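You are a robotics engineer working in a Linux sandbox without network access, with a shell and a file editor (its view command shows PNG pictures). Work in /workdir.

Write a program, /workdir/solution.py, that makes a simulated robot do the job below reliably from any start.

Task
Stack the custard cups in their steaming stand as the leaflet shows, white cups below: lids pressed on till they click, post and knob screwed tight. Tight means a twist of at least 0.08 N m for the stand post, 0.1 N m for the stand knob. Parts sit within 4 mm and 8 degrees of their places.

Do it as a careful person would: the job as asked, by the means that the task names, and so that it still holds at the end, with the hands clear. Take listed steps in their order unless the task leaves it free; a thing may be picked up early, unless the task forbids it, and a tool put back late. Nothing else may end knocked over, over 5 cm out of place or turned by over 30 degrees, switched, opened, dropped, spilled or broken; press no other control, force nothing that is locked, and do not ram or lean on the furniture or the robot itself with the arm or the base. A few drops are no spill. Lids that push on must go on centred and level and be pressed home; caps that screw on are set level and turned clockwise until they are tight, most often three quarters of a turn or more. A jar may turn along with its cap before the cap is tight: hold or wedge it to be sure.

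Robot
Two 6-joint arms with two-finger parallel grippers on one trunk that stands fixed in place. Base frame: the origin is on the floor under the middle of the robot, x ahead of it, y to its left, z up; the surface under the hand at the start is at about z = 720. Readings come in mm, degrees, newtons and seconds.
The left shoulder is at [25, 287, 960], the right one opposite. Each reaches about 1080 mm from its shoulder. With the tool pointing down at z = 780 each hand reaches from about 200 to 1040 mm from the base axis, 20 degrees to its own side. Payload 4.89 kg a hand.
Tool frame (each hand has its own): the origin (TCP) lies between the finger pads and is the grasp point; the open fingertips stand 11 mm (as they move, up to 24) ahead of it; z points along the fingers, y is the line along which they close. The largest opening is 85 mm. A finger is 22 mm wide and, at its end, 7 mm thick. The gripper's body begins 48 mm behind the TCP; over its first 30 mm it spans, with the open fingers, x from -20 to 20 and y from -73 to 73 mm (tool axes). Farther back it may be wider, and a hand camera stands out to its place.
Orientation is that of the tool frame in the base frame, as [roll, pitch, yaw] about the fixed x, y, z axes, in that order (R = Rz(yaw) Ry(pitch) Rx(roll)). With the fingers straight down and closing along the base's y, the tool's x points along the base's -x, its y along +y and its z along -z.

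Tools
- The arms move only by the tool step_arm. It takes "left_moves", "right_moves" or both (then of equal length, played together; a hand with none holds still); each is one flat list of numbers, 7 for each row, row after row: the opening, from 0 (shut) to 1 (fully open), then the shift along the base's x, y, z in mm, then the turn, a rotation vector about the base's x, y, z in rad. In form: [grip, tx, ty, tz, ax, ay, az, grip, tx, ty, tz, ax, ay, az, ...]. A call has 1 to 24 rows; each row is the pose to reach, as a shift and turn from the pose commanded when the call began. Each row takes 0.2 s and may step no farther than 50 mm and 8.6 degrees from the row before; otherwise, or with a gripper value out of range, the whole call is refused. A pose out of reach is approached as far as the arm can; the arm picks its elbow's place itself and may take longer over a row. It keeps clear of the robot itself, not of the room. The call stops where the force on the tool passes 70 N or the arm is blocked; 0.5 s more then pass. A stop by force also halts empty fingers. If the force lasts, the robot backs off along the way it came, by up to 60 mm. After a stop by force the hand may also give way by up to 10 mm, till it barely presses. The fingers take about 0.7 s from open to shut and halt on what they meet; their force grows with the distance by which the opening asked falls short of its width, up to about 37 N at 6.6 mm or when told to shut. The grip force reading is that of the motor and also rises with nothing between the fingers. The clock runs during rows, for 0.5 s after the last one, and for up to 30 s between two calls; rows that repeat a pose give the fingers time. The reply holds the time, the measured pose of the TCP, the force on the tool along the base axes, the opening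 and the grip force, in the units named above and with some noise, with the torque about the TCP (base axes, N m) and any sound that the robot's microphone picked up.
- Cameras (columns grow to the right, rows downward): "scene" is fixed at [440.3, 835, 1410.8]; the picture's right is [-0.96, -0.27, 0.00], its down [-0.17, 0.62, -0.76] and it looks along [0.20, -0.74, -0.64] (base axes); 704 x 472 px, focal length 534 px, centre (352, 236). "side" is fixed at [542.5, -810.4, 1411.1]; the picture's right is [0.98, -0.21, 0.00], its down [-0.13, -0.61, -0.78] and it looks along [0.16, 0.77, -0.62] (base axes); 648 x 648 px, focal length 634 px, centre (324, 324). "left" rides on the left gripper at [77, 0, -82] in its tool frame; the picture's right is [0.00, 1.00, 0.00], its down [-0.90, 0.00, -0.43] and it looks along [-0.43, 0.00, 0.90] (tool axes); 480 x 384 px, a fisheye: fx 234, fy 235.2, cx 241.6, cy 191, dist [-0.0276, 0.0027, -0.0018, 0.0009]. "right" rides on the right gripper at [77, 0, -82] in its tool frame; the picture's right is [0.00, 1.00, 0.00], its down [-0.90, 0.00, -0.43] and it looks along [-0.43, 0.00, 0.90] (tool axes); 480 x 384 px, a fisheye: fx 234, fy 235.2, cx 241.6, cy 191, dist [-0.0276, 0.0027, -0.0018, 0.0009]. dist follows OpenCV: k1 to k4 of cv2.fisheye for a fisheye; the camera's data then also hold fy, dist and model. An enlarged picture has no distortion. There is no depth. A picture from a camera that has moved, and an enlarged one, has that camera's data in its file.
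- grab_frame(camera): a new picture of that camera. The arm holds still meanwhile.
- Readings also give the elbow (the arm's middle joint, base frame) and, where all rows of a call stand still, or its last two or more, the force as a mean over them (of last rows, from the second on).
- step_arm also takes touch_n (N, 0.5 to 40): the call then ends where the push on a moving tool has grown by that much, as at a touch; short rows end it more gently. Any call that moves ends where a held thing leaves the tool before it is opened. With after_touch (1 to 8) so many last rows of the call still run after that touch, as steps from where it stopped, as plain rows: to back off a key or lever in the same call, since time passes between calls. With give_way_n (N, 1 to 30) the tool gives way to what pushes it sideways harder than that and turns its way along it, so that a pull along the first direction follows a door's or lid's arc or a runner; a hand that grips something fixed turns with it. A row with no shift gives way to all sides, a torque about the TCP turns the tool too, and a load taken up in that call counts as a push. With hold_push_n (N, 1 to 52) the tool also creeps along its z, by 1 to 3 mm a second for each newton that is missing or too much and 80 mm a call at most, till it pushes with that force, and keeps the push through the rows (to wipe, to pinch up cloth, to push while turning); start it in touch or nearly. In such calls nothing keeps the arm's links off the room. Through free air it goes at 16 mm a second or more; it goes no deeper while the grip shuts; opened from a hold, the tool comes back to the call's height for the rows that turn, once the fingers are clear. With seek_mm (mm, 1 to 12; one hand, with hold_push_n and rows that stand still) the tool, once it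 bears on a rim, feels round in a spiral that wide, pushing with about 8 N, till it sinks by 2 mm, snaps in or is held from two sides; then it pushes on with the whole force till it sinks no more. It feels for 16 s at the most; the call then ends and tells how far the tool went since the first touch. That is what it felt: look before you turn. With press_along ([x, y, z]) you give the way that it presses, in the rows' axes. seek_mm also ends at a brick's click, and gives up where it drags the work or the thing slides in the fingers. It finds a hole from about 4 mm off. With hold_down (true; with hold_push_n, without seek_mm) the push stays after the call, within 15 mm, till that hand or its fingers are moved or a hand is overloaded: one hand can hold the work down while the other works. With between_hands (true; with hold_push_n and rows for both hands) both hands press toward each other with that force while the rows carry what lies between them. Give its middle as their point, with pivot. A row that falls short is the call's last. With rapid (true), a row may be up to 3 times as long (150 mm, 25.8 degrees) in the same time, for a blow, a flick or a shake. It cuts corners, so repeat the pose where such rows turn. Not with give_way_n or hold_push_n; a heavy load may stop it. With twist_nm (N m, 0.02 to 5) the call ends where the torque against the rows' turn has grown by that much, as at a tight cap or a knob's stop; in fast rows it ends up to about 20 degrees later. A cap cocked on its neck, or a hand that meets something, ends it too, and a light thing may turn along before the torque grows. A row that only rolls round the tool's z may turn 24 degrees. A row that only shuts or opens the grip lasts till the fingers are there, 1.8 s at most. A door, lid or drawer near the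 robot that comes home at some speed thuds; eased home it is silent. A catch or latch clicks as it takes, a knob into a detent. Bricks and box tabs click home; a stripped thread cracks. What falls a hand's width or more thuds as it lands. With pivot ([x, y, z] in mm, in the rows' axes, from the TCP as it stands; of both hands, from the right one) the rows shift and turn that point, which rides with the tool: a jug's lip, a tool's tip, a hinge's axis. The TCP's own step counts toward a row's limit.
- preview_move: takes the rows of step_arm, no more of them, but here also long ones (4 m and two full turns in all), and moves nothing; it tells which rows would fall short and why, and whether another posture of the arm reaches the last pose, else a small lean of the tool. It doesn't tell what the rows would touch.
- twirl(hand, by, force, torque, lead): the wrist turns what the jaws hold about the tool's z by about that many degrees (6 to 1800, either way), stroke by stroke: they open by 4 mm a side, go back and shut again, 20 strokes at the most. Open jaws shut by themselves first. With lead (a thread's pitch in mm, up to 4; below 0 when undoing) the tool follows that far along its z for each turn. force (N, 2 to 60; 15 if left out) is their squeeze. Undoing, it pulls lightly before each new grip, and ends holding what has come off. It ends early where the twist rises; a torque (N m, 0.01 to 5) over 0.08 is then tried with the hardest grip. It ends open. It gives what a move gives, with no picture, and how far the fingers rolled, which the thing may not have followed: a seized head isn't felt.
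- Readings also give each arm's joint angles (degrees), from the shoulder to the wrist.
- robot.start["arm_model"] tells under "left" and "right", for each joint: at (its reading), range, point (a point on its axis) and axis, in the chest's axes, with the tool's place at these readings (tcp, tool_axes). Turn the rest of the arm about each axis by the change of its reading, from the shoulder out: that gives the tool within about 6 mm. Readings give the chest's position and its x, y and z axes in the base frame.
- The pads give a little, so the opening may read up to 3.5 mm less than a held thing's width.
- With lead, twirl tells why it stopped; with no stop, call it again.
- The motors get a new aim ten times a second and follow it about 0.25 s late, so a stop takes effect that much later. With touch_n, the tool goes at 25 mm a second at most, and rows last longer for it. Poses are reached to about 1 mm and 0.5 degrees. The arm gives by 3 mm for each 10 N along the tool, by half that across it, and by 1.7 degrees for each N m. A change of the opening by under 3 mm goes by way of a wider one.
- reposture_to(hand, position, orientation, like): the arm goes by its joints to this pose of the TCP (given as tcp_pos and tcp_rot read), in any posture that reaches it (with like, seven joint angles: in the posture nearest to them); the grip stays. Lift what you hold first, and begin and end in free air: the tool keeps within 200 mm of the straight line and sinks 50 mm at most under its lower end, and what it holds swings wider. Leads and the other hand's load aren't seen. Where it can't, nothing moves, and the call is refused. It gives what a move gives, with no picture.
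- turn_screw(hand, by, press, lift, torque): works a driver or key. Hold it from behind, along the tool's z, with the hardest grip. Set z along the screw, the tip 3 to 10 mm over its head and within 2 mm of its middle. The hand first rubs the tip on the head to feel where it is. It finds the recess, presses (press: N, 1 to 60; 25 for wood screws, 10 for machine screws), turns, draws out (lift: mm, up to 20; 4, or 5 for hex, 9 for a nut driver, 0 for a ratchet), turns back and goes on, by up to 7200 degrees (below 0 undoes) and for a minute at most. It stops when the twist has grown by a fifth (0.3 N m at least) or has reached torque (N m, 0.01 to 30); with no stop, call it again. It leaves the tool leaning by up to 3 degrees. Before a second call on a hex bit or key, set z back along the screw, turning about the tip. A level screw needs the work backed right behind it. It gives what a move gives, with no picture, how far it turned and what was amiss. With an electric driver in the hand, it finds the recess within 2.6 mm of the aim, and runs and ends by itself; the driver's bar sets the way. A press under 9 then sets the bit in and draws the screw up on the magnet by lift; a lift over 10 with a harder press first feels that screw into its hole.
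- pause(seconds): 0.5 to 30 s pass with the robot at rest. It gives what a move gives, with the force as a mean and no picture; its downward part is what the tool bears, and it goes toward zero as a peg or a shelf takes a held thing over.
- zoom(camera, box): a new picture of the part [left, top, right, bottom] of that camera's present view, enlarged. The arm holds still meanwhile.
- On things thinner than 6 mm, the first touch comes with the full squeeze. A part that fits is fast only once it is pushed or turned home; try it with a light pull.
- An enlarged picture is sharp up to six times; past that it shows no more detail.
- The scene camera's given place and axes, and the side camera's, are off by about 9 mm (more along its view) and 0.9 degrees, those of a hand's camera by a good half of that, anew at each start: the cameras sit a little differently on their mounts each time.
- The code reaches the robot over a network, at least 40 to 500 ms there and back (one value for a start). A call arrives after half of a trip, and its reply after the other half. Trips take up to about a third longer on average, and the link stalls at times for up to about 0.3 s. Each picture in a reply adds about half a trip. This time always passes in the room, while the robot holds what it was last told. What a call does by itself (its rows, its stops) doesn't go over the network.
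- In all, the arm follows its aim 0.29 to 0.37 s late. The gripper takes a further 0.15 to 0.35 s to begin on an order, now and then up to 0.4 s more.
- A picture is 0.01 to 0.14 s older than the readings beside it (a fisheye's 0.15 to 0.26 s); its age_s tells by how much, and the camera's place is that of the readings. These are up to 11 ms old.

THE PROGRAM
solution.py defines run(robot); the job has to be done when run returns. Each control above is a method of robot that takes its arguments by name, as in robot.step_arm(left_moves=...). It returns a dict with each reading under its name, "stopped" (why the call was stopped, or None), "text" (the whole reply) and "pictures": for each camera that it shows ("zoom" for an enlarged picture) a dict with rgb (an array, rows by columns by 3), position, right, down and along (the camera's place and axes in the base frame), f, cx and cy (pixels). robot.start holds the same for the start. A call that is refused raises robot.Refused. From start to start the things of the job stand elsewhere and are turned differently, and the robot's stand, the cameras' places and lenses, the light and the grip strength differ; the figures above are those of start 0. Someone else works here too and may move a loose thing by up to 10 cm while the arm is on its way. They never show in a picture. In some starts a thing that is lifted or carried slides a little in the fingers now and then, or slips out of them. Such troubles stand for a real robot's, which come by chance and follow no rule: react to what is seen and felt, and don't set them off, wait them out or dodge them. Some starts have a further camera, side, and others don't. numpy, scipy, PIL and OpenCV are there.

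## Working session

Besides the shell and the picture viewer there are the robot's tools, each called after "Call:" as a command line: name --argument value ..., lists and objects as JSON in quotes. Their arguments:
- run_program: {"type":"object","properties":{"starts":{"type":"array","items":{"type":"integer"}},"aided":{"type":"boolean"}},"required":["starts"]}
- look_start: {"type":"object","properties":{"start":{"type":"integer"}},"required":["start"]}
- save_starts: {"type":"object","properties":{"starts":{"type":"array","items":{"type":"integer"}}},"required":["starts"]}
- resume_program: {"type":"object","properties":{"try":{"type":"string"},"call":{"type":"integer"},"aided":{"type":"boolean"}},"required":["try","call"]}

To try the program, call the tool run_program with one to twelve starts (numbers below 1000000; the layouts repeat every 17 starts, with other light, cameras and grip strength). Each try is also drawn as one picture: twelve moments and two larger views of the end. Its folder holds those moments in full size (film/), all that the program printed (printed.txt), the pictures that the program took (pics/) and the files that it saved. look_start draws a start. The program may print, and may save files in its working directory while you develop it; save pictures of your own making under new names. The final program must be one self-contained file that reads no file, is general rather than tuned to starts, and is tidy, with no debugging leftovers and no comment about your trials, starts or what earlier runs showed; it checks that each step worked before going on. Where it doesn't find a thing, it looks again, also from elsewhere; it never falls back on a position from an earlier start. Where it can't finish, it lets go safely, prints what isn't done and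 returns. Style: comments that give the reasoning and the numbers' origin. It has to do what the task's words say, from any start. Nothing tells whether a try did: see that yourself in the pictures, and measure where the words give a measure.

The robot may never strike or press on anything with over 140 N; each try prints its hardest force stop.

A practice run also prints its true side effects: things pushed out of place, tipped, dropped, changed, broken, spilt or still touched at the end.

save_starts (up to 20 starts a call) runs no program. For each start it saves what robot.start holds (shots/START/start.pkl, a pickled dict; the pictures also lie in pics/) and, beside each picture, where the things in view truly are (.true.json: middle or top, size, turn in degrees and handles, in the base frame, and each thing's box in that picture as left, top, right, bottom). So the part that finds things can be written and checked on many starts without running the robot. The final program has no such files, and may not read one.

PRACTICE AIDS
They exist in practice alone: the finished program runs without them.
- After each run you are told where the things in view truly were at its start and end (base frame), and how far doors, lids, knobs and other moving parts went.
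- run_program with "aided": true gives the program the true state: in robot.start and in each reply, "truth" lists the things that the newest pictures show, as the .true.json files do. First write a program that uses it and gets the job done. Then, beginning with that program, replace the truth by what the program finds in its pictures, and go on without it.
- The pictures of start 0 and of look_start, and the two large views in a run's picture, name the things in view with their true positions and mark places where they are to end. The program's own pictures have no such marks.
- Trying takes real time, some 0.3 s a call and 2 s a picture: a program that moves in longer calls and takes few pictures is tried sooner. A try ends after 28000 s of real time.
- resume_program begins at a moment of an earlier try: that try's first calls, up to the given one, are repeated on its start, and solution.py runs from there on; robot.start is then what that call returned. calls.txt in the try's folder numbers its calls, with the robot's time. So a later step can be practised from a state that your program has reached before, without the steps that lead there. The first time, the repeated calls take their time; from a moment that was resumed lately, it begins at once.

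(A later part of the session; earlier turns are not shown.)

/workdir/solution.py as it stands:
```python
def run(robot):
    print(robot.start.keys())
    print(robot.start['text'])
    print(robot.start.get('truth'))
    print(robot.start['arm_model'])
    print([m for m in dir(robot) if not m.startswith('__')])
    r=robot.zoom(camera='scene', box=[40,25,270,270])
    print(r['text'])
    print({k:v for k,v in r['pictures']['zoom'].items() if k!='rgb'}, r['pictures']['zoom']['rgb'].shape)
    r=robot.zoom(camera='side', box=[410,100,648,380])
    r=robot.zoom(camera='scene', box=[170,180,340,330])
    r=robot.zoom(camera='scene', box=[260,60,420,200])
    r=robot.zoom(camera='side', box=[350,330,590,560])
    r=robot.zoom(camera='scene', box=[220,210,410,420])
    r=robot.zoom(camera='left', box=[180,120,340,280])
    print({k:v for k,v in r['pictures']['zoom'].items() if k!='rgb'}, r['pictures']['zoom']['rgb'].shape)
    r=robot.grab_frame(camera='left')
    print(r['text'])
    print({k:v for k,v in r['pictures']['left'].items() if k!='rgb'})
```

View /workdir/runs/002_start0/pics/001_zoom.png

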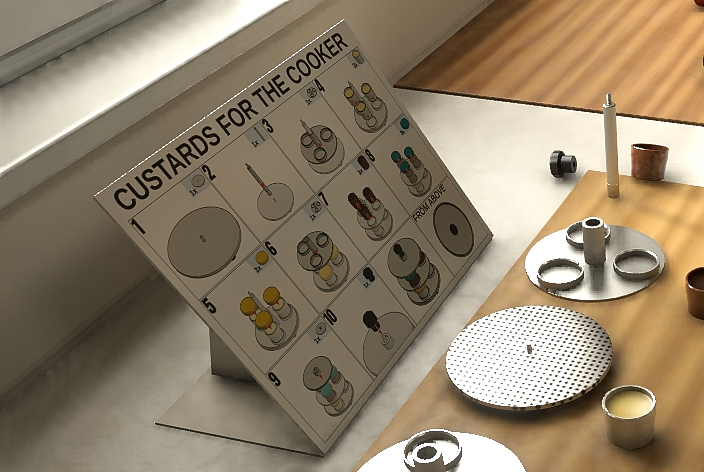

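View /workdir/runs/002_start0/pics/002_zoom.png

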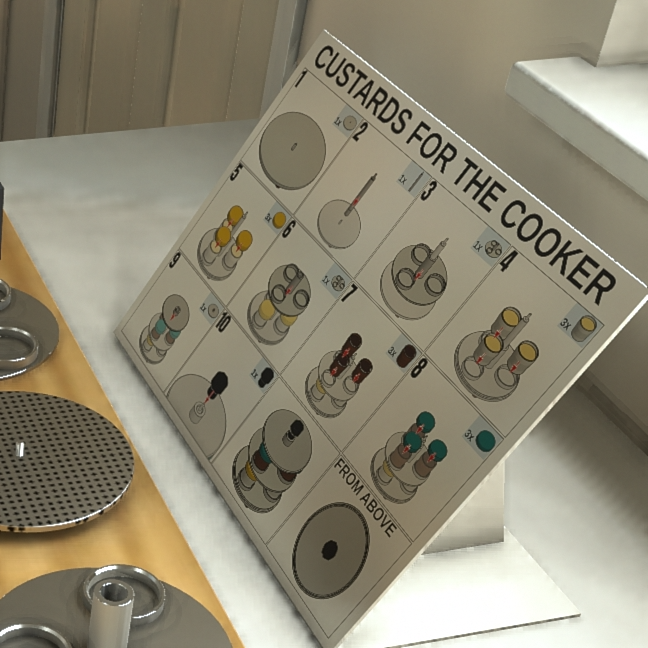

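View /workdir/runs/002_start0/pics/003_zoom.png

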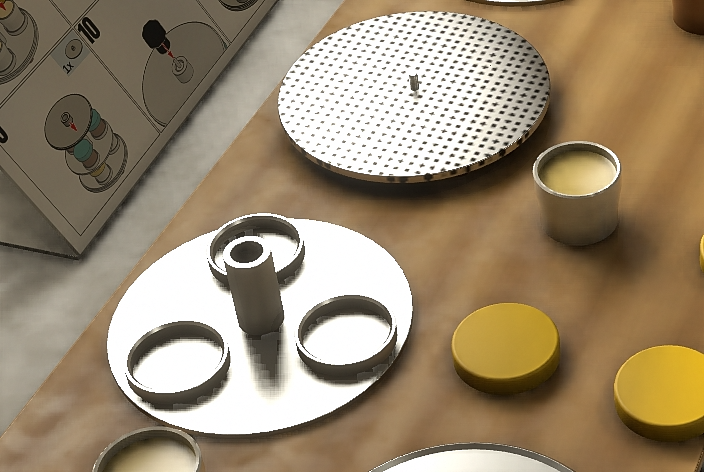

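View /workdir/runs/002_start0/pics/005_zoom.png

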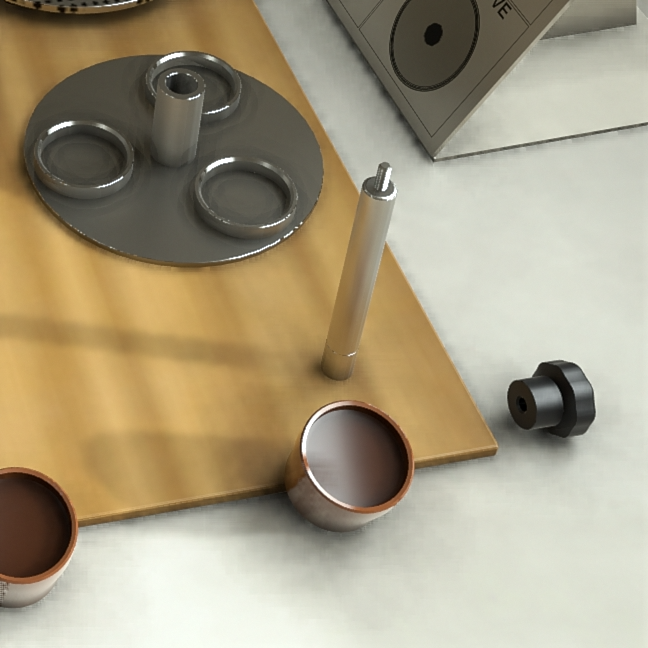

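View /workdir/runs/002_start0/pics/006_zoom.png

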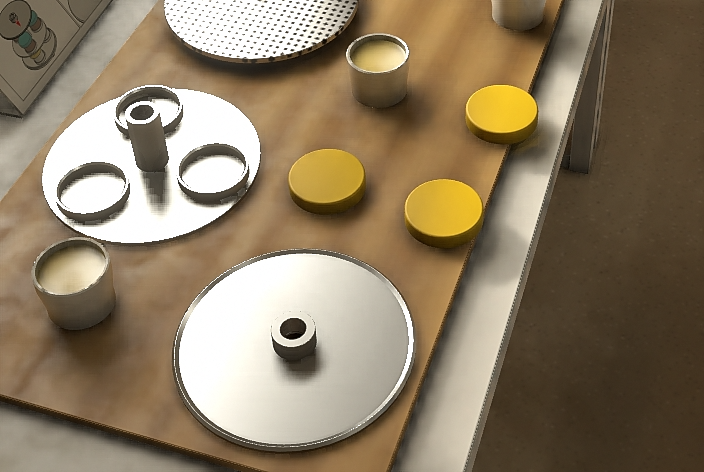

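View /workdir/runs/002_start0/film.png

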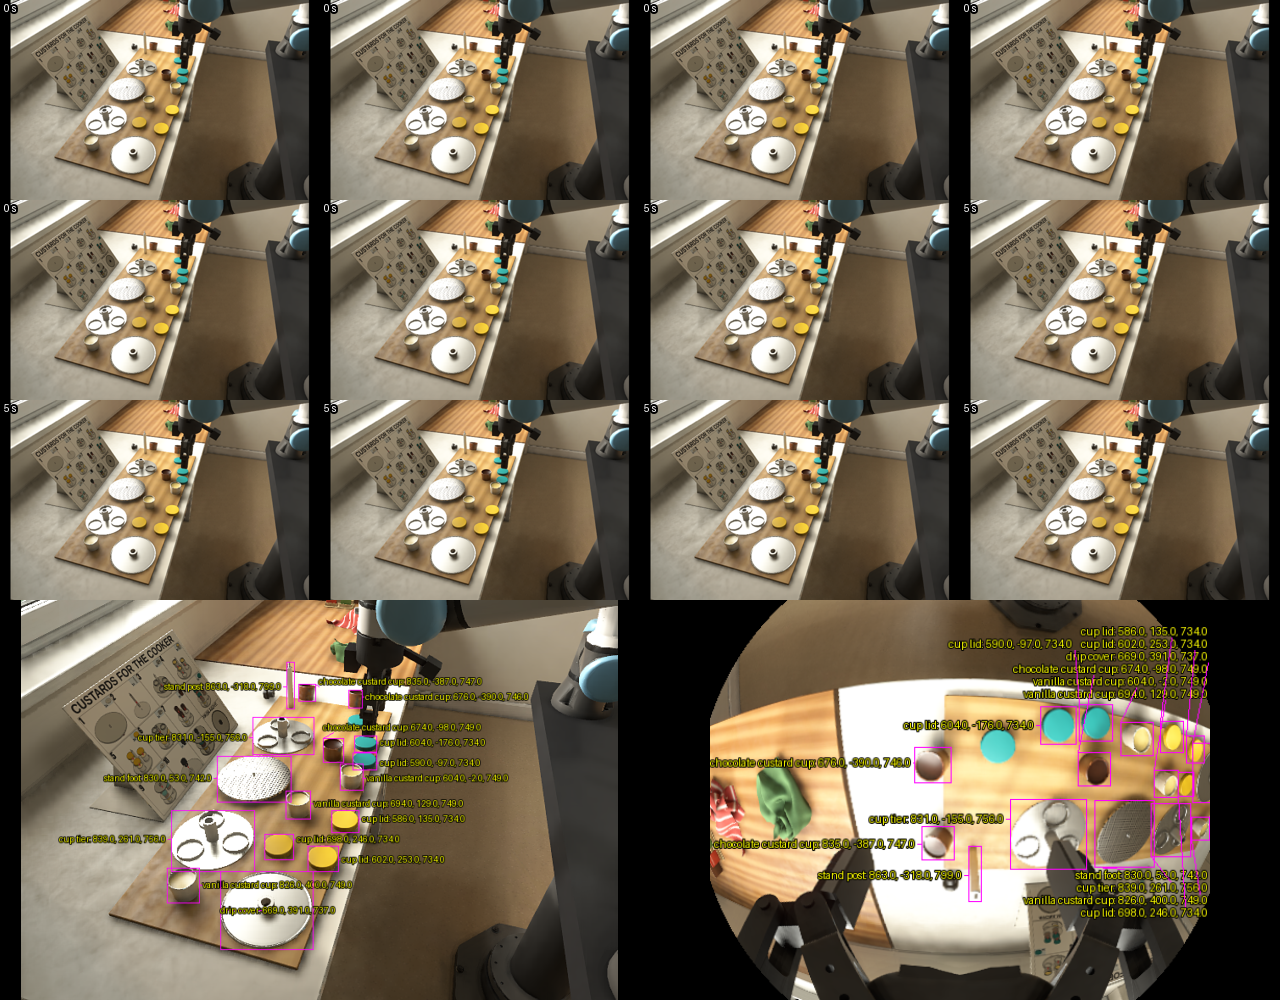

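```bash
cd /workdir; cat > /tmp/ov.py <<'EOF'
import pickle, json, numpy as np, cv2, glob
ims=[]
for s in range(17):
    d=pickle.load(open(f'shots/{s}/start.pkl','rb'))
    print('---',s,list(d['pictures'].keys()), d['left_tcp_pos'], d['right_tcp_pos'], d['chest position'])
    for c in ('scene','side'):
        if c in d['pictures']:
            p=d['pictures'][c]; print(c,p['position'],p['along'],p['f'],p['rgb'].shape)
    seen={}
    for f in glob.glob(f'shots/{s}/pics/*.true.json'):
        for t in json.load(open(f))['things']:
            seen[(t['name'],tuple(t['centre']))]=t
    for k in sorted(seen):
        t=seen[k]; print('   ',t['name'],t['centre'],t['size'],t['yaw'],t['tilt'],t['foot_top_z'])
    im=d['pictures']['scene']['rgb'][:,:,::-1].copy()
    im=cv2.resize(im,(704,int(704*im.shape[0]/im.shape[1])))
    c=np.zeros((540,704,3),np.uint8); c[:min(540,im.shape[0])]=im[:540]
    cv2.putText(c,str(s),(10,30),0,1,(0,0,255),2)
    ims.append(c)
ims.append(np.zeros_like(ims[0]))
for k in range(3):
    cv2.imwrite(f'/tmp/ov{k}.png',np.vstack([np.hstack(ims[k*6+2*i:k*6+2*i+2]) for i in range(3)]))
EOF
python3 /tmp/ov.py > /tmp/ov.txt; head -130 /tmp/ov.txt
```

```text
--- 0 ['scene', 'right', 'left', 'side'] [538.6, 155.8, 1011.1] [627.2, -343.2, 1061.3] [0.0, -0.0, 960.1]
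scene [ 440.3  835.  1410.8] [ 0.205  -0.7363 -0.6448] 533.5 (472, 704, 3)
side [ 542.5 -810.4 1411.1] [ 0.1647  0.7656 -0.6219] 634.3 (648, 648, 3)
    chocolate custard cup [674.0, -98.0, 749.0] [52.0, 52.0, 42.0] -3.0 0 [728.0, 770.0]
    chocolate custard cup [676.0, -390.0, 746.0] [52.0, 52.0, 42.0] 133.0 14 [716.0, 775.0]
    chocolate custard cup [835.0, -387.0, 747.0] [52.0, 52.0, 42.0] -125.0 19 [715.0, 778.0]
    cup lid [586.0, 135.0, 734.0] [60.0, 60.0, 12.0] 117.0 0 [728.0, 740.0]
    cup lid [590.0, -97.0, 734.0] [60.0, 60.0, 12.0] 166.0 0 [728.0, 740.0]
    cup lid [602.0, 253.0, 734.0] [60.0, 60.0, 12.0] -120.0 0 [728.0, 740.0]
    cup lid [604.0, -176.0, 734.0] [60.0, 60.0, 12.0] -91.0 0 [728.0, 740.0]
    cup lid [698.0, 246.0, 734.0] [60.0, 60.0, 12.0] 113.0 0 [728.0, 740.0]
    cup tier [831.0, -155.0, 756.0] [170.0, 166.0, 56.0] -91.0 0 [728.0, 784.0]
    cup tier [839.0, 261.0, 756.0] [170.0, 166.0, 56.0] -91.0 0 [728.0, 784.0]
    drip cover [669.0, 391.0, 737.0] [166.0, 162.0, 18.0] -91.0 0 [728.0, 746.0]
    stand foot [830.0, 53.0, 742.0] [176.0, 176.0, 28.0] -91.0 0 [728.0, 756.0]
    stand post [863.0, -318.0, 799.0] [16.0, 16.0, 143.0] -91.0 0 [728.0, 871.0]
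    vanilla custard cup [604.0, -2.0, 749.0] [52.0, 52.0, 42.0] 101.0 0 [728.0, 770.0]
    vanilla custard cup [694.0, 129.0, 749.0] [52.0, 52.0, 42.0] -91.0 0 [728.0, 770.0]
    vanilla custard cup [826.0, 400.0, 749.0] [52.0, 52.0, 42.0] -70.0 0 [728.0, 770.0]
--- 1 ['scene', 'right', 'left', 'side'] [598.0, 238.4, 1043.2] [652.8, -300.1, 1068.7] [-0.2, -0.1, 959.8]
scene [ 222.5 -615.  1376.5] [ 0.48    0.6465 -0.5929] 643.3 (472, 704, 3)
side [  397.2 -1383.4  1740.2] [ 0.1654  0.8243 -0.5415] 890.2 (648, 648, 3)
    chocolate custard cup [614.0, -270.0, 749.0] [52.0, 52.0, 42.0] -120.0 0 [728.0, 770.0]
    chocolate custard cup [690.0, -93.0, 749.0] [52.0, 52.0, 42.0] -90.0 0 [728.0, 770.0]
    chocolate custard cup [690.0, -1.0, 749.0] [52.0, 52.0, 42.0] -90.0 0 [728.0, 770.0]
    cup lid [601.0, 87.0, 734.0] [60.0, 60.0, 12.0] -112.0 0 [728.0, 740.0]
    cup lid [605.0, -55.0, 734.0] [60.0, 60.0, 12.0] 105.0 0 [728.0, 740.0]
    cup lid [606.0, 213.0, 734.0] [60.0, 60.0, 12.0] -90.0 0 [728.0, 740.0]
    cup lid [606.0, 305.0, 734.0] [60.0, 60.0, 12.0] -90.0 0 [728.0, 740.0]
    cup lid [752.0, -243.0, 734.0] [60.0, 60.0, 12.0] 98.0 0 [728.0, 740.0]
    cup tier [833.0, 348.0, 756.0] [170.0, 166.0, 56.0] -90.0 0 [728.0, 784.0]
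    cup tier [848.0, -59.0, 756.0] [170.0, 166.0, 56.0] 5.0 0 [728.0, 784.0]
    drip cover [660.0, 475.0, 737.0] [166.0, 162.0, 18.0] -90.0 0 [728.0, 746.0]
    stand foot [828.0, 140.0, 742.0] [176.0, 176.0, 28.0] -90.0 0 [728.0, 756.0]
    stand post [868.0, -230.0, 799.0] [16.0, 16.0, 143.0] -90.0 0 [728.0, 871.0]
    vanilla custard cup [687.0, 288.0, 749.0] [52.0, 52.0, 42.0] 113.0 0 [728.0, 770.0]
    vanilla custard cup [690.0, 121.0, 749.0] [52.0, 52.0, 42.0] -90.0 0 [728.0, 770.0]
    vanilla custard cup [690.0, 213.0, 749.0] [52.0, 52.0, 42.0] -90.0 0 [728.0, 770.0]
--- 2 ['scene', 'right', 'left', 'side'] [574.8, 208.5, 1044.8] [538.8, -353.0, 993.2] [0.1, -0.0, 960.0]
scene [ 834.2 -692.5 1567. ] [-0.0558  0.62   -0.7826] 477.1 (472, 704, 3)
side [ 350.3  790.3 1493.3] [ 0.3563 -0.6178 -0.701 ] 572.1 (648, 648, 3)
    chocolate custard cup [660.0, -11.0, 749.0] [52.0, 52.0, 42.0] 94.0 0 [728.0, 770.0]
    chocolate custard cup [746.0, -98.0, 749.0] [52.0, 52.0, 42.0] -5.0 0 [728.0, 770.0]
    chocolate custard cup [1058.0, -272.0, 741.0] [52.0, 52.0, 42.0] 15.0 0 [720.0, 762.0]
    cup lid [633.0, 216.0, 734.0] [60.0, 60.0, 12.0] 35.0 0 [728.0, 740.0]
    cup lid [638.0, -198.0, 734.0] [60.0, 60.0, 12.0] 116.0 0 [728.0, 740.0]
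    cup lid [658.0, 72.0, 734.0] [60.0, 60.0, 12.0] 82.0 0 [728.0, 740.0]
    cup lid [662.0, -86.0, 734.0] [60.0, 60.0, 12.0] 171.0 0 [728.0, 740.0]
    cup lid [761.0, -410.0, 731.0] [60.0, 60.0, 12.0] -113.0 9 [718.0, 743.0]
    cup tier [883.0, 248.0, 756.0] [170.0, 166.0, 56.0] -90.0 0 [728.0, 784.0]
    cup tier [899.0, -147.0, 756.0] [170.0, 166.0, 56.0] -89.0 0 [728.0, 784.0]
    drip cover [677.0, 466.0, 737.0] [166.0, 162.0, 18.0] -46.0 0 [728.0, 746.0]
    stand foot [878.0, 40.0, 742.0] [176.0, 176.0, 28.0] -90.0 0 [728.0, 756.0]
    stand post [918.0, -330.0, 799.0] [16.0, 16.0, 143.0] -90.0 0 [728.0, 871.0]
    vanilla custard cup [740.0, 21.0, 749.0] [52.0, 52.0, 42.0] -90.0 0 [728.0, 770.0]
    vanilla custard cup [740.0, 113.0, 749.0] [52.0, 52.0, 42.0] -90.0 0 [728.0, 770.0]
    vanilla custard cup [740.0, 205.0, 749.0] [52.0, 52.0, 42.0] -90.0 0 [728.0, 770.0]
--- 3 ['scene', 'right', 'left', 'side'] [565.3, 236.5, 1064.5] [640.8, -359.3, 973.9] [-0.1, -0.2, 960.2]
scene [ 558.3  784.1 1525.5] [ 0.1728 -0.6665 -0.7252] 416.9 (472, 704, 3)
side [1258.9  148.5 1708.4] [-0.4661 -0.1359 -0.8743] 529.7 (648, 648, 3)
    chocolate custard cup [734.0, -16.0, 749.0] [52.0, 52.0, 42.0] -169.0 0 [728.0, 770.0]
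    chocolate custard cup [821.0, -249.0, 749.0] [52.0, 52.0, 42.0] -98.0 0 [728.0, 770.0]
    chocolate custard cup [851.0, -408.0, 741.0] [52.0, 52.0, 42.0] -149.0 0 [720.0, 762.0]
    cup lid [611.0, 76.0, 733.0] [60.0, 60.0, 12.0] 43.0 14 [717.0, 749.0]
    cup lid [643.0, -146.0, 734.0] [60.0, 60.0, 12.0] 24.0 0 [728.0, 740.0]
    cup lid [649.0, 267.0, 734.0] [60.0, 60.0, 12.0] -88.0 0 [728.0, 740.0]
    cup lid [651.0, 175.0, 734.0] [60.0, 60.0, 12.0] -88.0 0 [728.0, 740.0]
    cup lid [656.0, -20.0, 734.0] [60.0, 60.0, 12.0] 81.0 0 [728.0, 740.0]
    cup tier [873.0, -85.0, 756.0] [170.0, 166.0, 56.0] -177.0 0 [728.0, 784.0]
    cup tier [875.0, 316.0, 756.0] [170.0, 166.0, 56.0] -88.0 0 [728.0, 784.0]
    drip cover [698.0, 438.0, 737.0] [166.0, 162.0, 18.0] -88.0 0 [728.0, 746.0]
    stand foot [875.0, 108.0, 742.0] [176.0, 176.0, 28.0] -88.0 0 [728.0, 756.0]
    stand post [925.0, -261.0, 799.0] [16.0, 16.0, 143.0] -88.0 0 [728.0, 871.0]
    vanilla custard cup [734.0, 230.0, 749.0] [52.0, 52.0, 42.0] 167.0 0 [728.0, 770.0]
    vanilla custard cup [738.0, 85.0, 749.0] [52.0, 52.0, 42.0] -88.0 0 [728.0, 770.0]
    vanilla custard cup [846.0, 450.0, 749.0] [52.0, 52.0, 42.0] 87.0 0 [728.0, 770.0]
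--- 4 ['scene', 'right', 'left', 'side'] [657.3, 390.1, 1059.7] [678.1, -188.4, 1024.1] [-0.0, -0.0, 960.1]
scene [ 951.7 1035.8 1814.2] [-0.1425 -0.6135 -0.7767] 648.4 (472, 704, 3)
side [  68.4 -940.2 2090. ] [ 0.4109  0.5661 -0.7147] 890.2 (648, 648, 3)
    chocolate custard cup [769.0, 17.0, 749.0] [52.0, 52.0, 42.0] 89.0 0 [728.0, 770.0]
    chocolate custard cup [780.0, 91.0, 749.0] [52.0, 52.0, 42.0] -66.0 0 [728.0, 770.0]
    chocolate custard cup [1044.0, -269.0, 746.0] [52.0, 52.0, 42.0] 148.0 14 [716.0, 775.0]
    cup lid [670.0, 126.0, 734.0] [60.0, 60.0, 12.0] -146.0 0 [728.0, 741.0]
    cup lid [673.0, 9.0, 734.0] [60.0, 60.0, 12.0] 41.0 0 [728.0, 740.0]
    cup lid [673.0, 223.0, 734.0] [60.0, 60.0, 12.0] 1.0 0 [728.0, 740.0]
    cup lid [802.0, -102.0, 734.0] [60.0, 60.0, 12.0] 77.0 0 [728.0, 740.0]
    cup lid [914.0, 490.0, 734.0] [60.0, 60.0, 12.0] -59.0 0 [728.0, 740.0]
    cup tier [933.0, -68.0, 756.0] [170.0, 166.0, 56.0] -90.0 0 [728.0, 784.0]
    cup tier [933.0, 348.0, 756.0] [170.0, 166.0, 56.0] -90.0 0 [728.0, 784.0]
    drip cover [760.0, 475.0, 737.0] [166.0, 162.0, 18.0] -90.0 0 [728.0, 746.0]
    stand foot [928.0, 140.0, 742.0] [176.0, 176.0, 28.0] -90.0 0 [728.0, 756.0]
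    stand post [968.0, -230.0, 799.0] [16.0, 16.0, 143.0] -90.0 0 [728.0, 871.0]
    vanilla custard cup [700.0, 300.0, 749.0] [52.0, 52.0, 42.0] 166.0 0 [728.0, 770.0]
    vanilla custard cup [790.0, 213.0, 749.0] [52.0, 52.0, 42.0] -90.0 0 [728.0, 770.0]
    vanilla custard cup [790.0, 305.0, 749.0] [52.0, 52.0, 42.0] -90.0 0 [728.0, 770.0]
--- 5 ['scene', 'right', 'left', 'side'] [604.6, 278.7, 1008.2] [609.6, -167.4, 1003.3] [-0.1, 0.2, 960.0]
scene [ 421.4  852.  1457.3] [ 0.2862 -0.6757 -0.6793] 448.1 (472, 704, 3)
side [1161.4 -342.3 1674.9] [-0.3367  0.3623 -0.8691] 641.6 (648, 648, 3)
    chocolate custard cup [727.0, 15.0, 749.0] [52.0, 52.0, 42.0] -107.0 0 [728.0, 770.0]
    chocolate custard cup [918.0, -336.0, 741.0] [52.0, 52.0, 42.0] 48.0 0 [720.0, 762.0]
    chocolate custard cup [974.0, -203.0, 749.0] [52.0, 52.0, 42.0] 1.0 0 [728.0, 770.0]
    cup lid [639.0, 33.0, 734.0] [60.0, 60.0, 12.0] -5.0 0 [728.0, 740.0]
    cup lid [656.0, -93.0, 734.0] [60.0, 60.0, 12.0] -90.0 0 [728.0, 740.0]
    cup lid [656.0, 121.0, 734.0] [60.0, 60.0, 12.0] -90.0 0 [728.0, 740.0]
    cup lid [656.0, 213.0, 734.0] [60.0, 60.0, 12.0] -90.0 0 [728.0, 740.0]
    cup lid [656.0, 305.0, 734.0] [60.0, 60.0, 12.0] -90.0 0 [728.0, 740.0]
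    cup tier [880.0, 446.0, 756.0] [170.0, 166.0, 56.0] -89.0 0 [728.0, 784.0]
    cup tier [883.0, -68.0, 756.0] [170.0, 166.0, 56.0] -90.0 0 [728.0, 784.0]
    drip cover [671.0, 457.0, 737.0] [166.0, 162.0, 18.0] -65.0 0 [728.0, 746.0]
    stand foot [878.0, 140.0, 742.0] [176.0, 176.0, 28.0] -90.0 0 [728.0, 756.0]
    stand post [918.0, -230.0, 799.0] [16.0, 16.0, 143.0] -90.0 0 [728.0, 871.0]
    vanilla custard cup [740.0, 121.0, 749.0] [52.0, 52.0, 42.0] -90.0 0 [728.0, 770.0]
    vanilla custard cup [740.0, 213.0, 749.0] [52.0, 52.0, 42.0] -90.0 0 [728.0, 770.0]
    vanilla custard cup [740.0, 305.0, 749.0] [52.0, 52.0, 42.0] -90.0 0 [728.0, 770.0]
--- 6 ['scene', 'right', 'left', 'side'] [575.8, 366.5, 990.3] [596.3, -149.0, 1021.8] [-0.2, 0.1, 959.8]
scene [  56.9  858.9 1479.2] [ 0.3601 -0.5716 -0.7373] 503.2 (472, 704, 3)
side [-207.2 1393.6 1933.6] [ 0.3805 -0.6583 -0.6495] 890.2 (648, 648, 3)
    chocolate custard cup [383.0, 103.0, 749.0] [52.0, 52.0, 42.0] -2.0 0 [728.0, 770.0]
    chocolate custard cup [390.0, -43.0, 749.0] [52.0, 52.0, 42.0] -90.0 0 [728.0, 770.0]
    chocolate custard cup [624.0, -156.0, 749.0] [52.0, 52.0, 42.0] 1.0 0 [728.0, 770.0]
    cup lid [265.0, 84.0, 734.0] [60.0, 60.0, 12.0] 125.0 15 [717.0, 751.0]
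    cup lid [273.0, 341.0, 734.0] [60.0, 60.0, 12.0] 167.0 0 [728.0, 740.0]
    cup lid [293.0, 176.0, 734.0] [60.0, 60.0, 12.0] -180.0 0 [728.0, 740.0]
    cup lid [301.0, -128.0, 734.0] [60.0, 60.0, 12.0] 42.0 0 [728.0, 740.0]
    cup lid [306.0, 263.0, 734.0] [60.0, 60.0, 12.0] -90.0 0 [728.0, 740.0]
    cup tier [533.0, -18.0, 756.0] [170.0, 166.0, 56.0] -90.0 0 [728.0, 784.0]
    cup tier [533.0, 398.0, 756.0] [170.0, 166.0, 56.0] -90.0 0 [728.0, 784.0]
    drip cover [341.0, 558.0, 737.0] [166.0, 162.0, 18.0] -1.0 0 [728.0, 746.0]
    stand foot [528.0, 190.0, 742.0] [176.0, 176.0, 28.0] -90.0 0 [728.0, 756.0]
    stand post [568.0, -180.0, 799.0] [16.0, 16.0, 143.0] -90.0 0 [728.0, 871.0]
```

View /tmp/ov0.png

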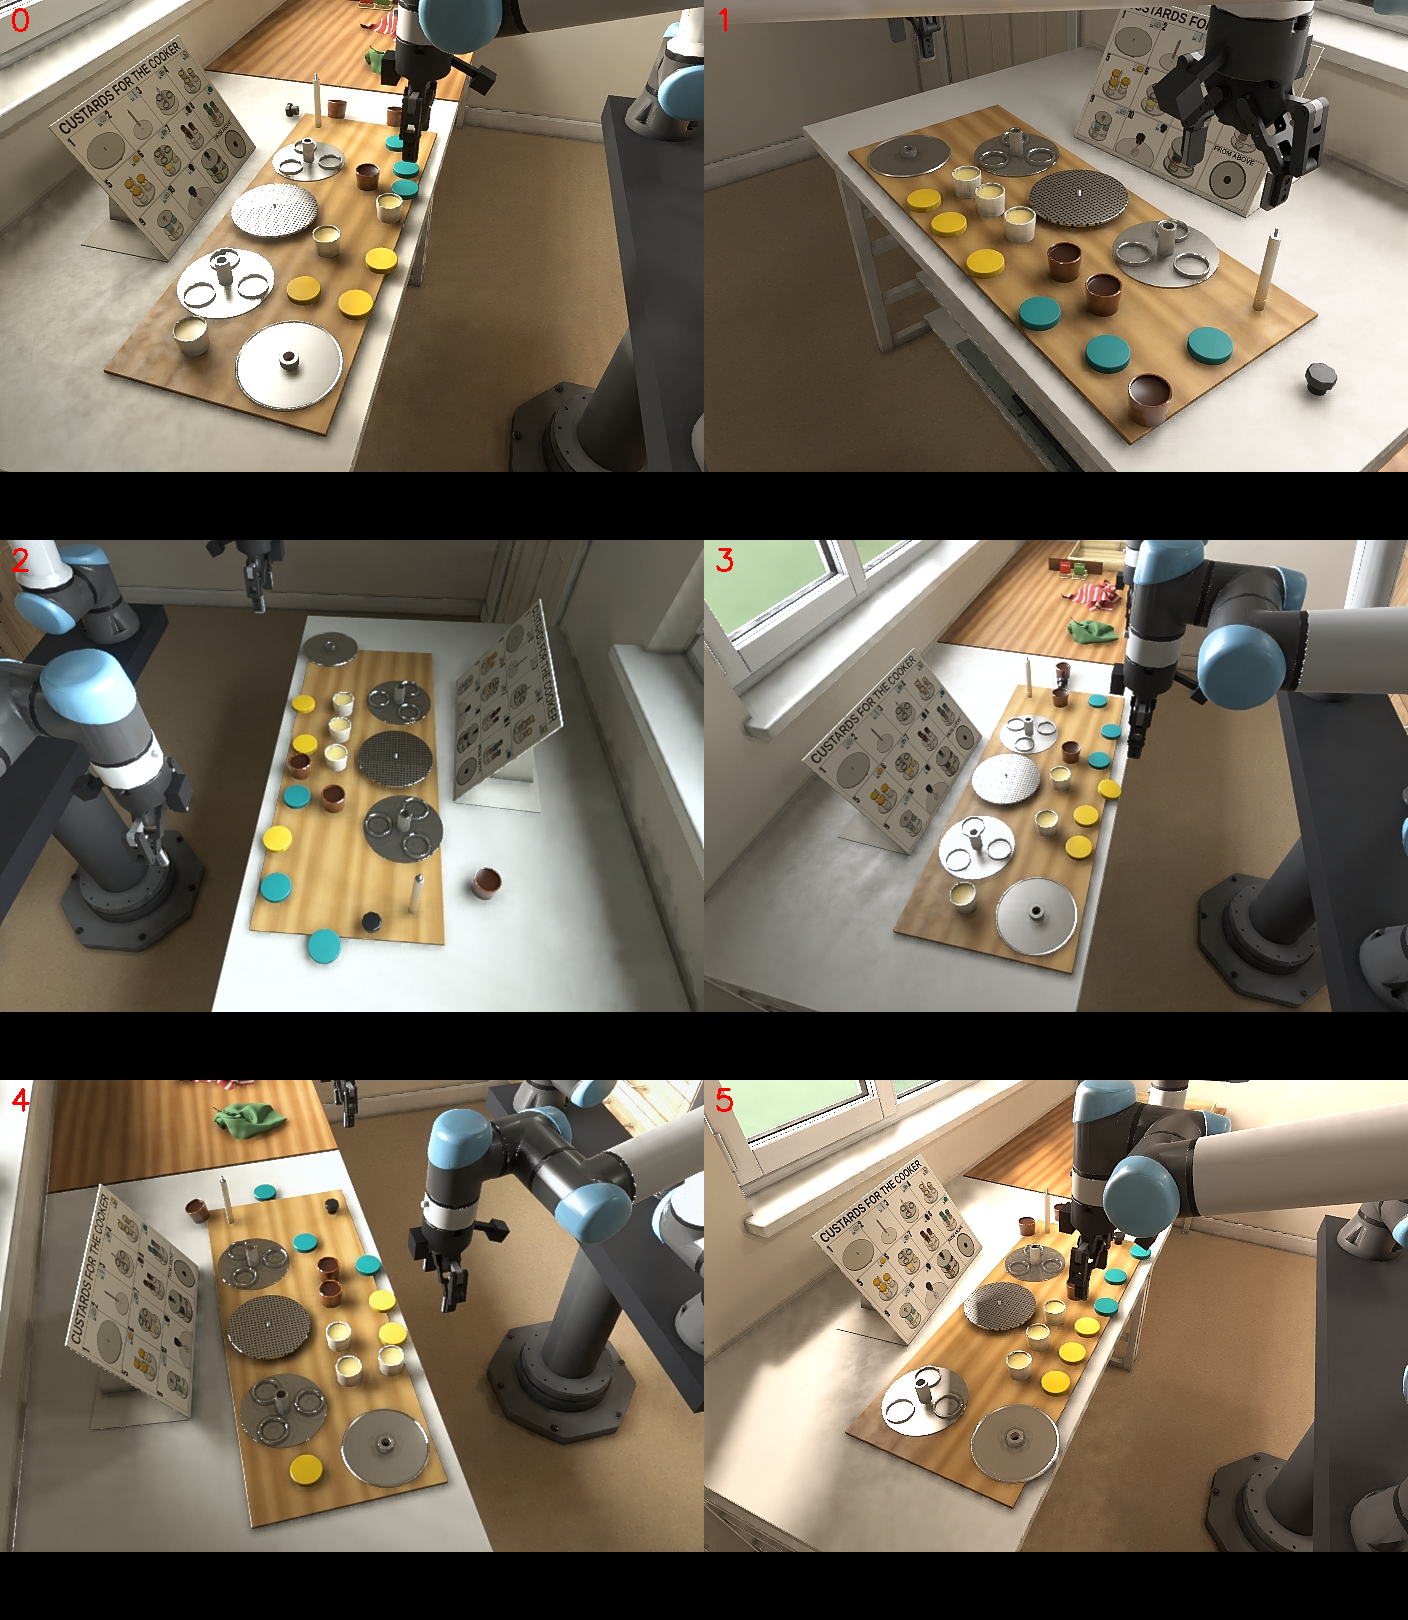

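View /tmp/ov1.png

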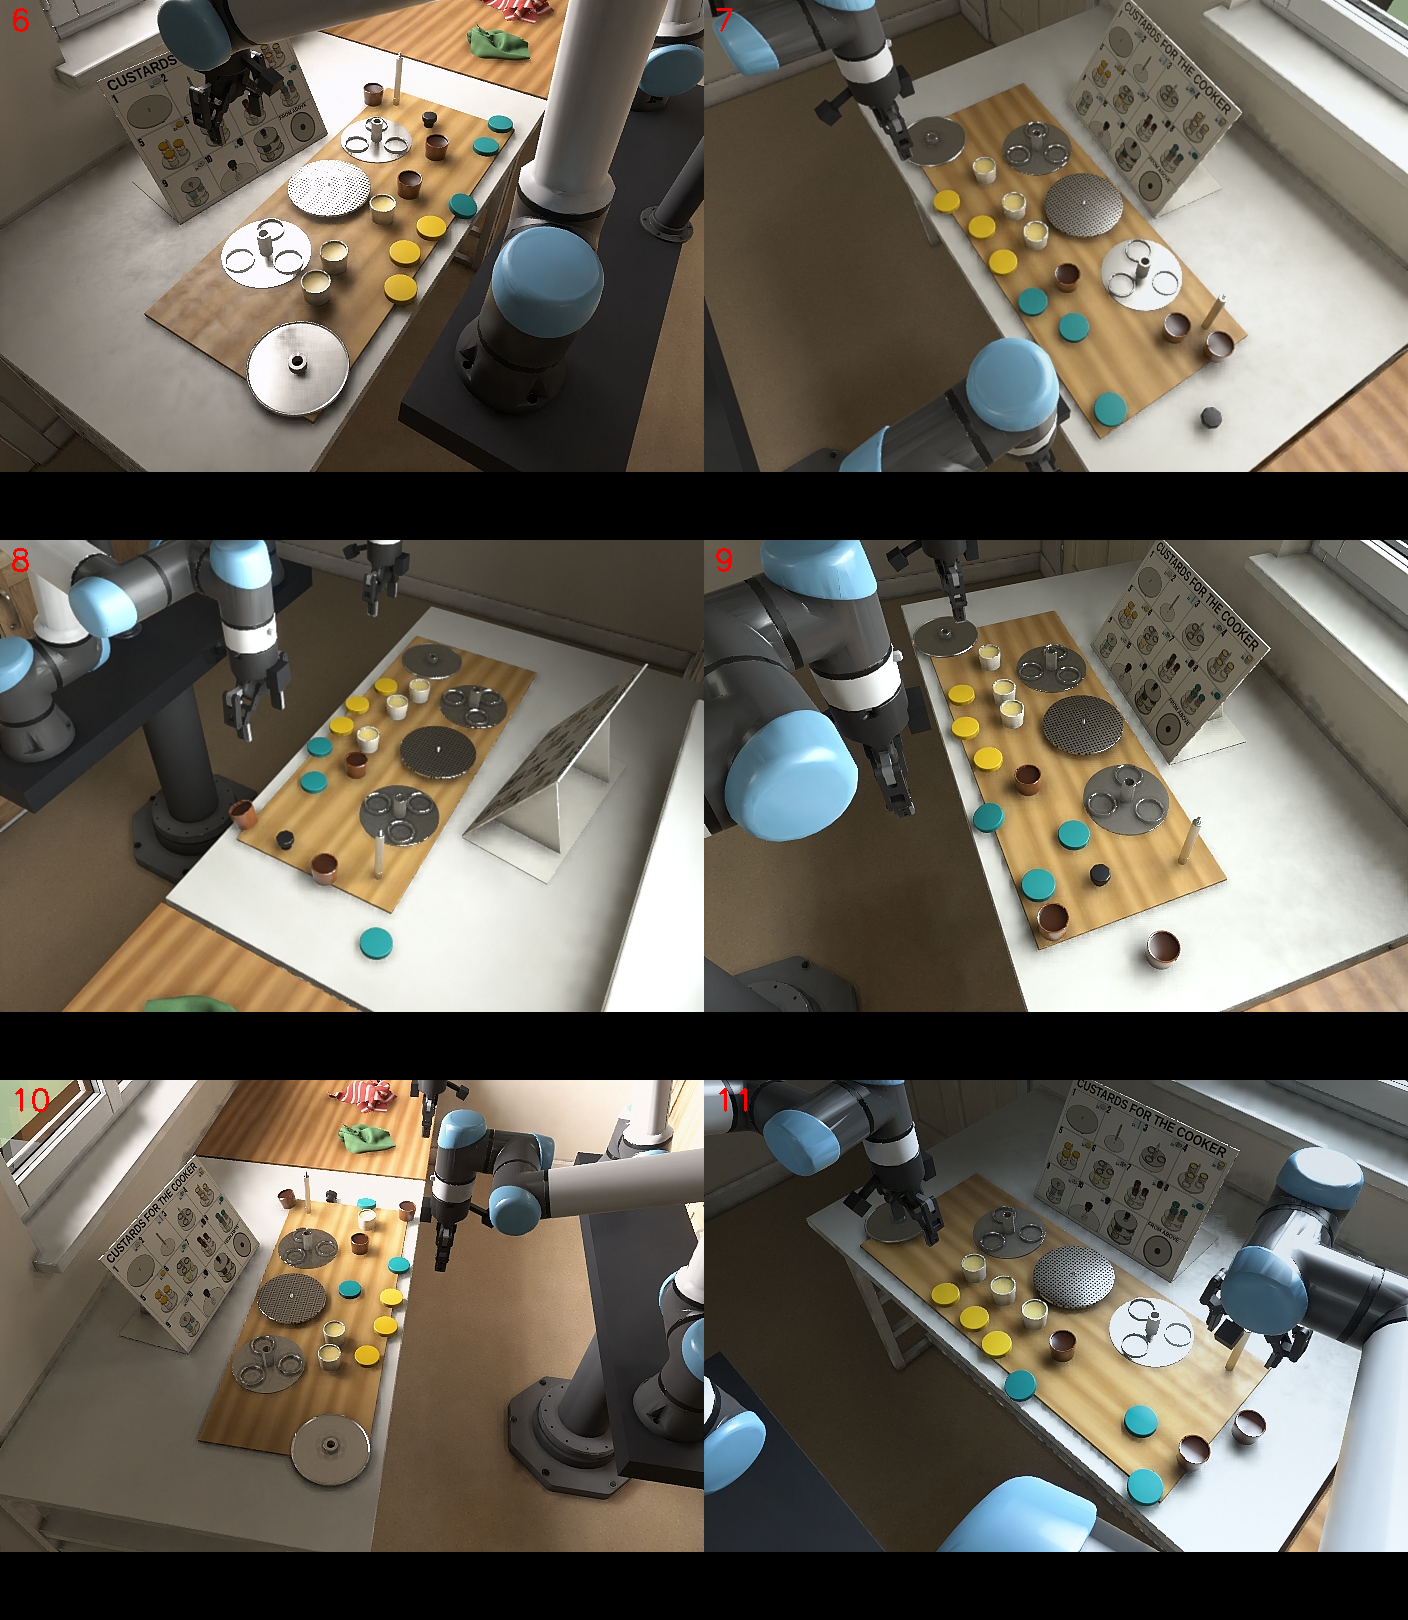

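View /tmp/ov2.png

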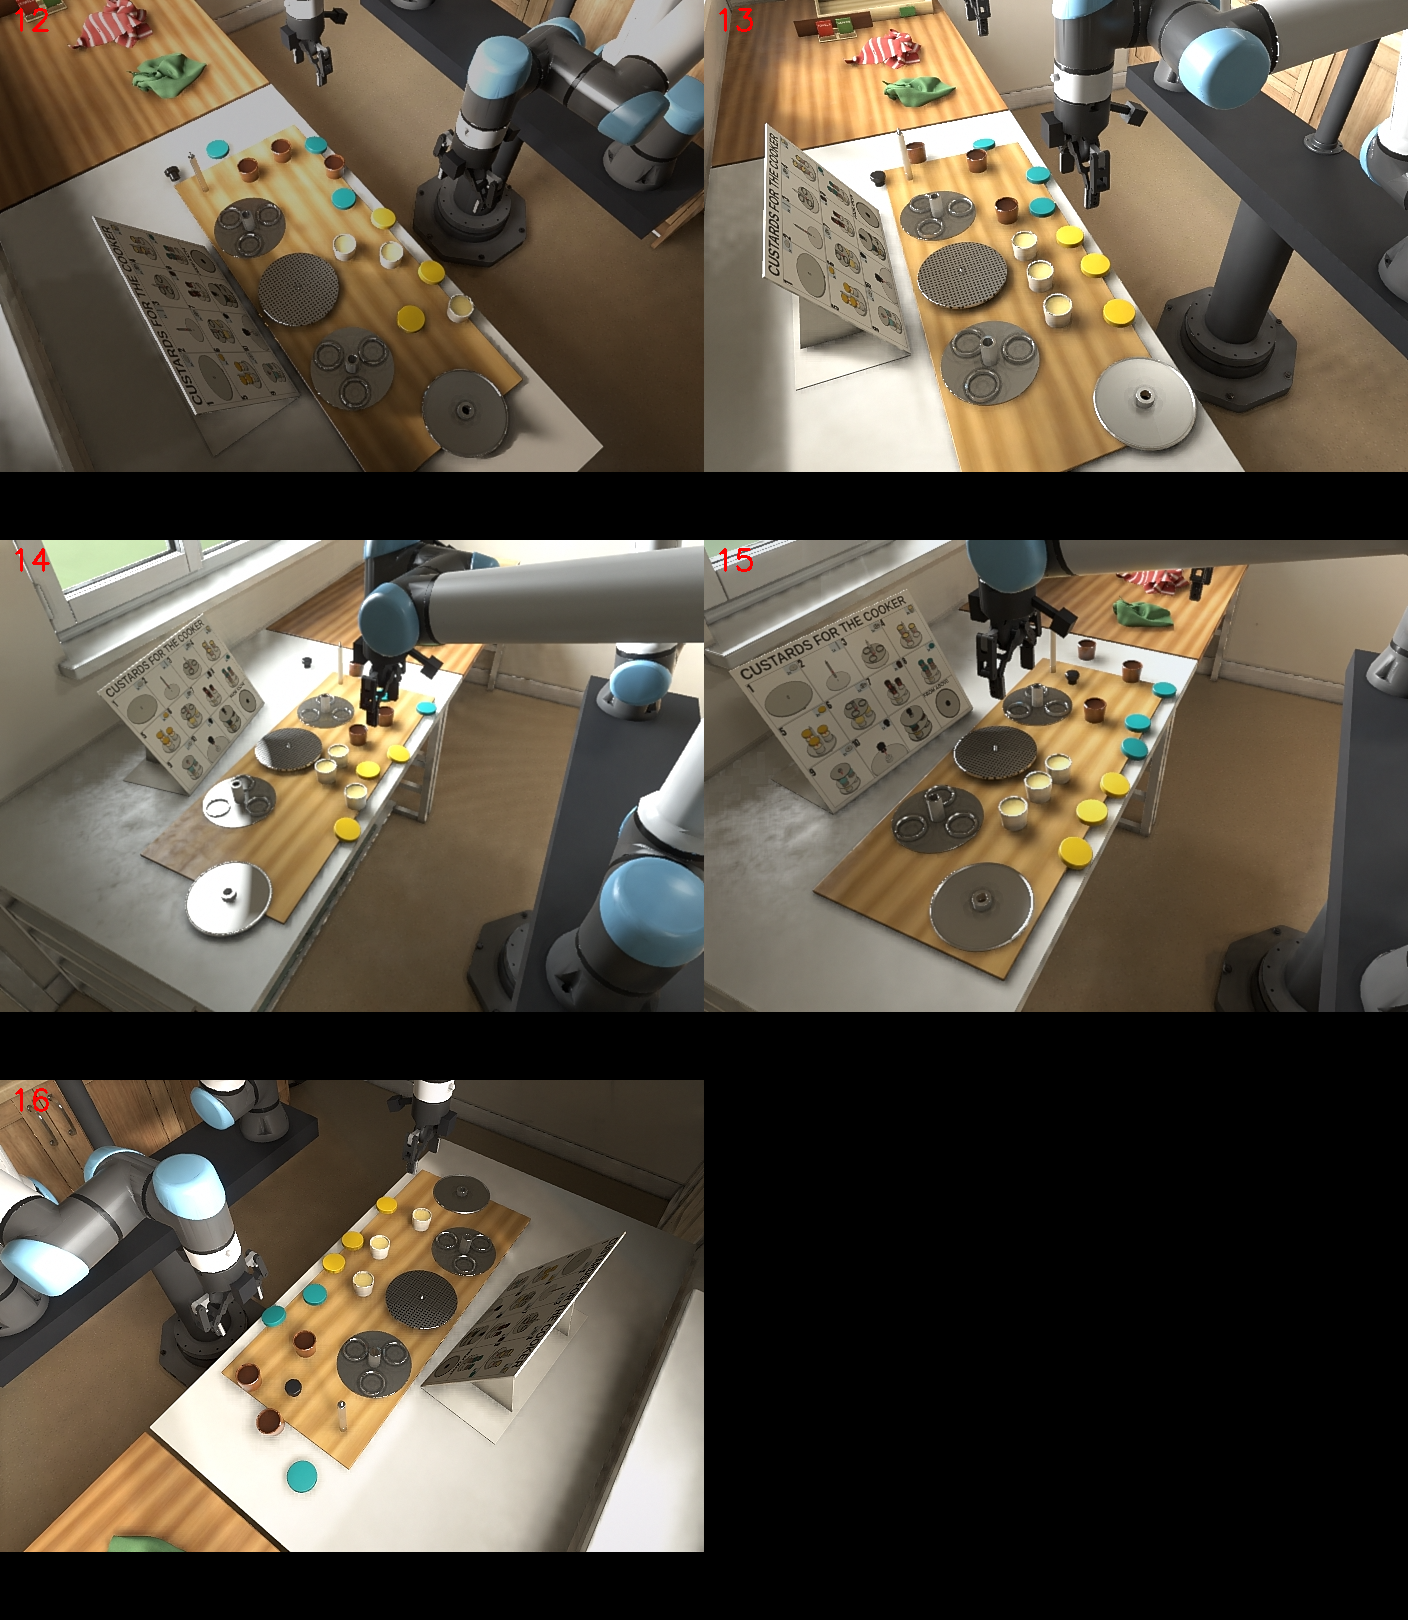

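```bash
cd /workdir; cat > /tmp/ov2.py <<'EOF'
import pickle, json, numpy as np, cv2, glob
for s in range(17):
    d=pickle.load(open(f'shots/{s}/start.pkl','rb'))
    seen={}
    for f in glob.glob(f'shots/{s}/pics/*.true.json'):
        for t in json.load(open(f))['things']:
            seen[(t['name'],tuple(t['centre']))]=t
    g=lambda n:[(int(t['centre'][0]),int(t['centre'][1]),int(t['yaw']))+((t['tilt'],) if t['tilt'] else ()) for t in seen.values() if t['name']==n]
    print(s,'side' in d['pictures'],'foot',g('stand foot'),'tiers',g('cup tier'),'post',g('stand post'),'cover',g('drip cover'),'knob',g('stand knob'),
     'tilted',[(t['name'][:5],t['tilt']) for t in seen.values() if t['tilt']], 'x',min(t['centre'][0] for t in seen.values()),max(t['centre'][0] for t in seen.values()),'y',min(t['centre'][1] for t in seen.values()),max(t['centre'][1] for t in seen.values()), 'z',sorted({t['foot_top_z'][0] for t in seen.values() if not t['tilt']}))
EOF
python3 /tmp/ov2.py
```

```text
0 True foot [(830, 53, -91)] tiers [(839, 261, -91), (831, -155, -91)] post [(863, -318, -91)] cover [(669, 391, -91)] knob [] tilted [('choco', 19), ('choco', 14)] x 586.0 863.0 y -390.0 400.0 z [728.0]
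1 True foot [(828, 140, -90)] tiers [(833, 348, -90), (848, -59, 5)] post [(868, -230, -90)] cover [(660, 475, -90)] knob [] tilted [] x 601.0 868.0 y -270.0 475.0 z [728.0]
2 True foot [(878, 40, -90)] tiers [(883, 248, -90), (899, -147, -89)] post [(918, -330, -90)] cover [(677, 466, -46)] knob [] tilted [('cup l', 9)] x 633.0 1058.0 y -410.0 466.0 z [720.0, 728.0]
3 True foot [(875, 108, -88)] tiers [(875, 316, -88), (873, -85, -177)] post [(925, -261, -88)] cover [(698, 438, -88)] knob [] tilted [('cup l', 14)] x 611.0 925.0 y -408.0 450.0 z [720.0, 728.0]
4 True foot [(928, 140, -90)] tiers [(933, 348, -90), (933, -68, -90)] post [(968, -230, -90)] cover [(760, 475, -90)] knob [] tilted [('choco', 14)] x 670.0 1044.0 y -269.0 490.0 z [728.0]
5 True foot [(878, 140, -90)] tiers [(880, 446, -89), (883, -68, -90)] post [(918, -230, -90)] cover [(671, 457, -65)] knob [] tilted [] x 639.0 974.0 y -336.0 457.0 z [720.0, 728.0]
6 True foot [(528, 190, -90)] tiers [(533, 398, -90), (533, -18, -90)] post [(568, -180, -90)] cover [(341, 558, -1)] knob [] tilted [('cup l', 15)] x 265.0 624.0 y -180.0 558.0 z [728.0]
7 True foot [(940, 143, -90)] tiers [(945, 351, -90), (945, -65, -90)] post [(980, -227, -90)] cover [(740, 512, -108)] knob [] tilted [] x 684.0 980.0 y -276.0 512.0 z [728.0]
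8 True foot [(828, 40, -90)] tiers [(833, 248, -90), (833, -168, -90)] post [(868, -330, -90)] cover [(660, 375, -90)] knob [] tilted [('choco', 19)] x 559.0 868.0 y -381.0 375.0 z [728.0]
9 True foot [(931, 199, -89)] tiers [(932, 407, -89), (940, -9, -89)] post [(979, -170, -89)] cover [(718, 612, -78)] knob [] tilted [('cup l', 15)] x 672.0 979.0 y -310.0 612.0 z [720.0, 728.0]
10 True foot [(928, 190, -90)] tiers [(933, 398, -90), (933, -18, -90)] post [(968, -180, -90)] cover [(746, 590, 98)] knob [] tilted [('choco', 18)] x 671.0 1038.0 y -210.0 590.0 z [728.0]
11 True foot [(778, 240, -90)] tiers [(783, 448, -90), (783, 32, -90)] post [(818, -130, -90)] cover [(632, 671, 51, 6)] knob [] tilted [('drip ', 6), ('cup l', 14)] x 512.0 818.0 y -223.0 671.0 z [720.0, 728.0]
12 True foot [(878, 190, -90)] tiers [(883, 398, -90), (883, -18, -90)] post [(918, -180, -90)] cover [(757, 597, 11)] knob [] tilted [('cup l', 14), ('cup l', 14)] x 612.0 918.0 y -282.0 597.0 z [720.0, 728.0]
13 True foot [(828, 40, -90)] tiers [(833, 248, -90), (833, -168, -90)] post [(868, -330, -90)] cover [(621, 413, 131)] knob [] tilted [('choco', 13), ('cup l', 11)] x 570.0 868.0 y -409.0 413.0 z [728.0]
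14 True foot [(828, 90, -90)] tiers [(833, 298, -90), (833, -118, -90)] post [(868, -280, -90)] cover [(693, 519, 150)] knob [] tilted [('choco', 12), ('cup l', 15), ('cup l', 14), ('cup l', 11)] x 563.0 868.0 y -359.0 519.0 z [728.0]
15 True foot [(828, 140, -90)] tiers [(833, 348, -90), (833, -68, -90)] post [(868, -230, -90)] cover [(660, 475, -90)] knob [] tilted [('cup l', 15), ('cup l', 14), ('cup l', 15)] x 563.0 868.0 y -356.0 475.0 z [720.0, 728.0]
16 True foot [(778, 190, -90)] tiers [(783, 398, -90), (783, -18, -90)] post [(818, -180, -90)] cover [(670, 591, -176)] knob [] tilted [('choco', 11), ('cup l', 16)] x 516.0 818.0 y -263.0 591.0 z [728.0]
```

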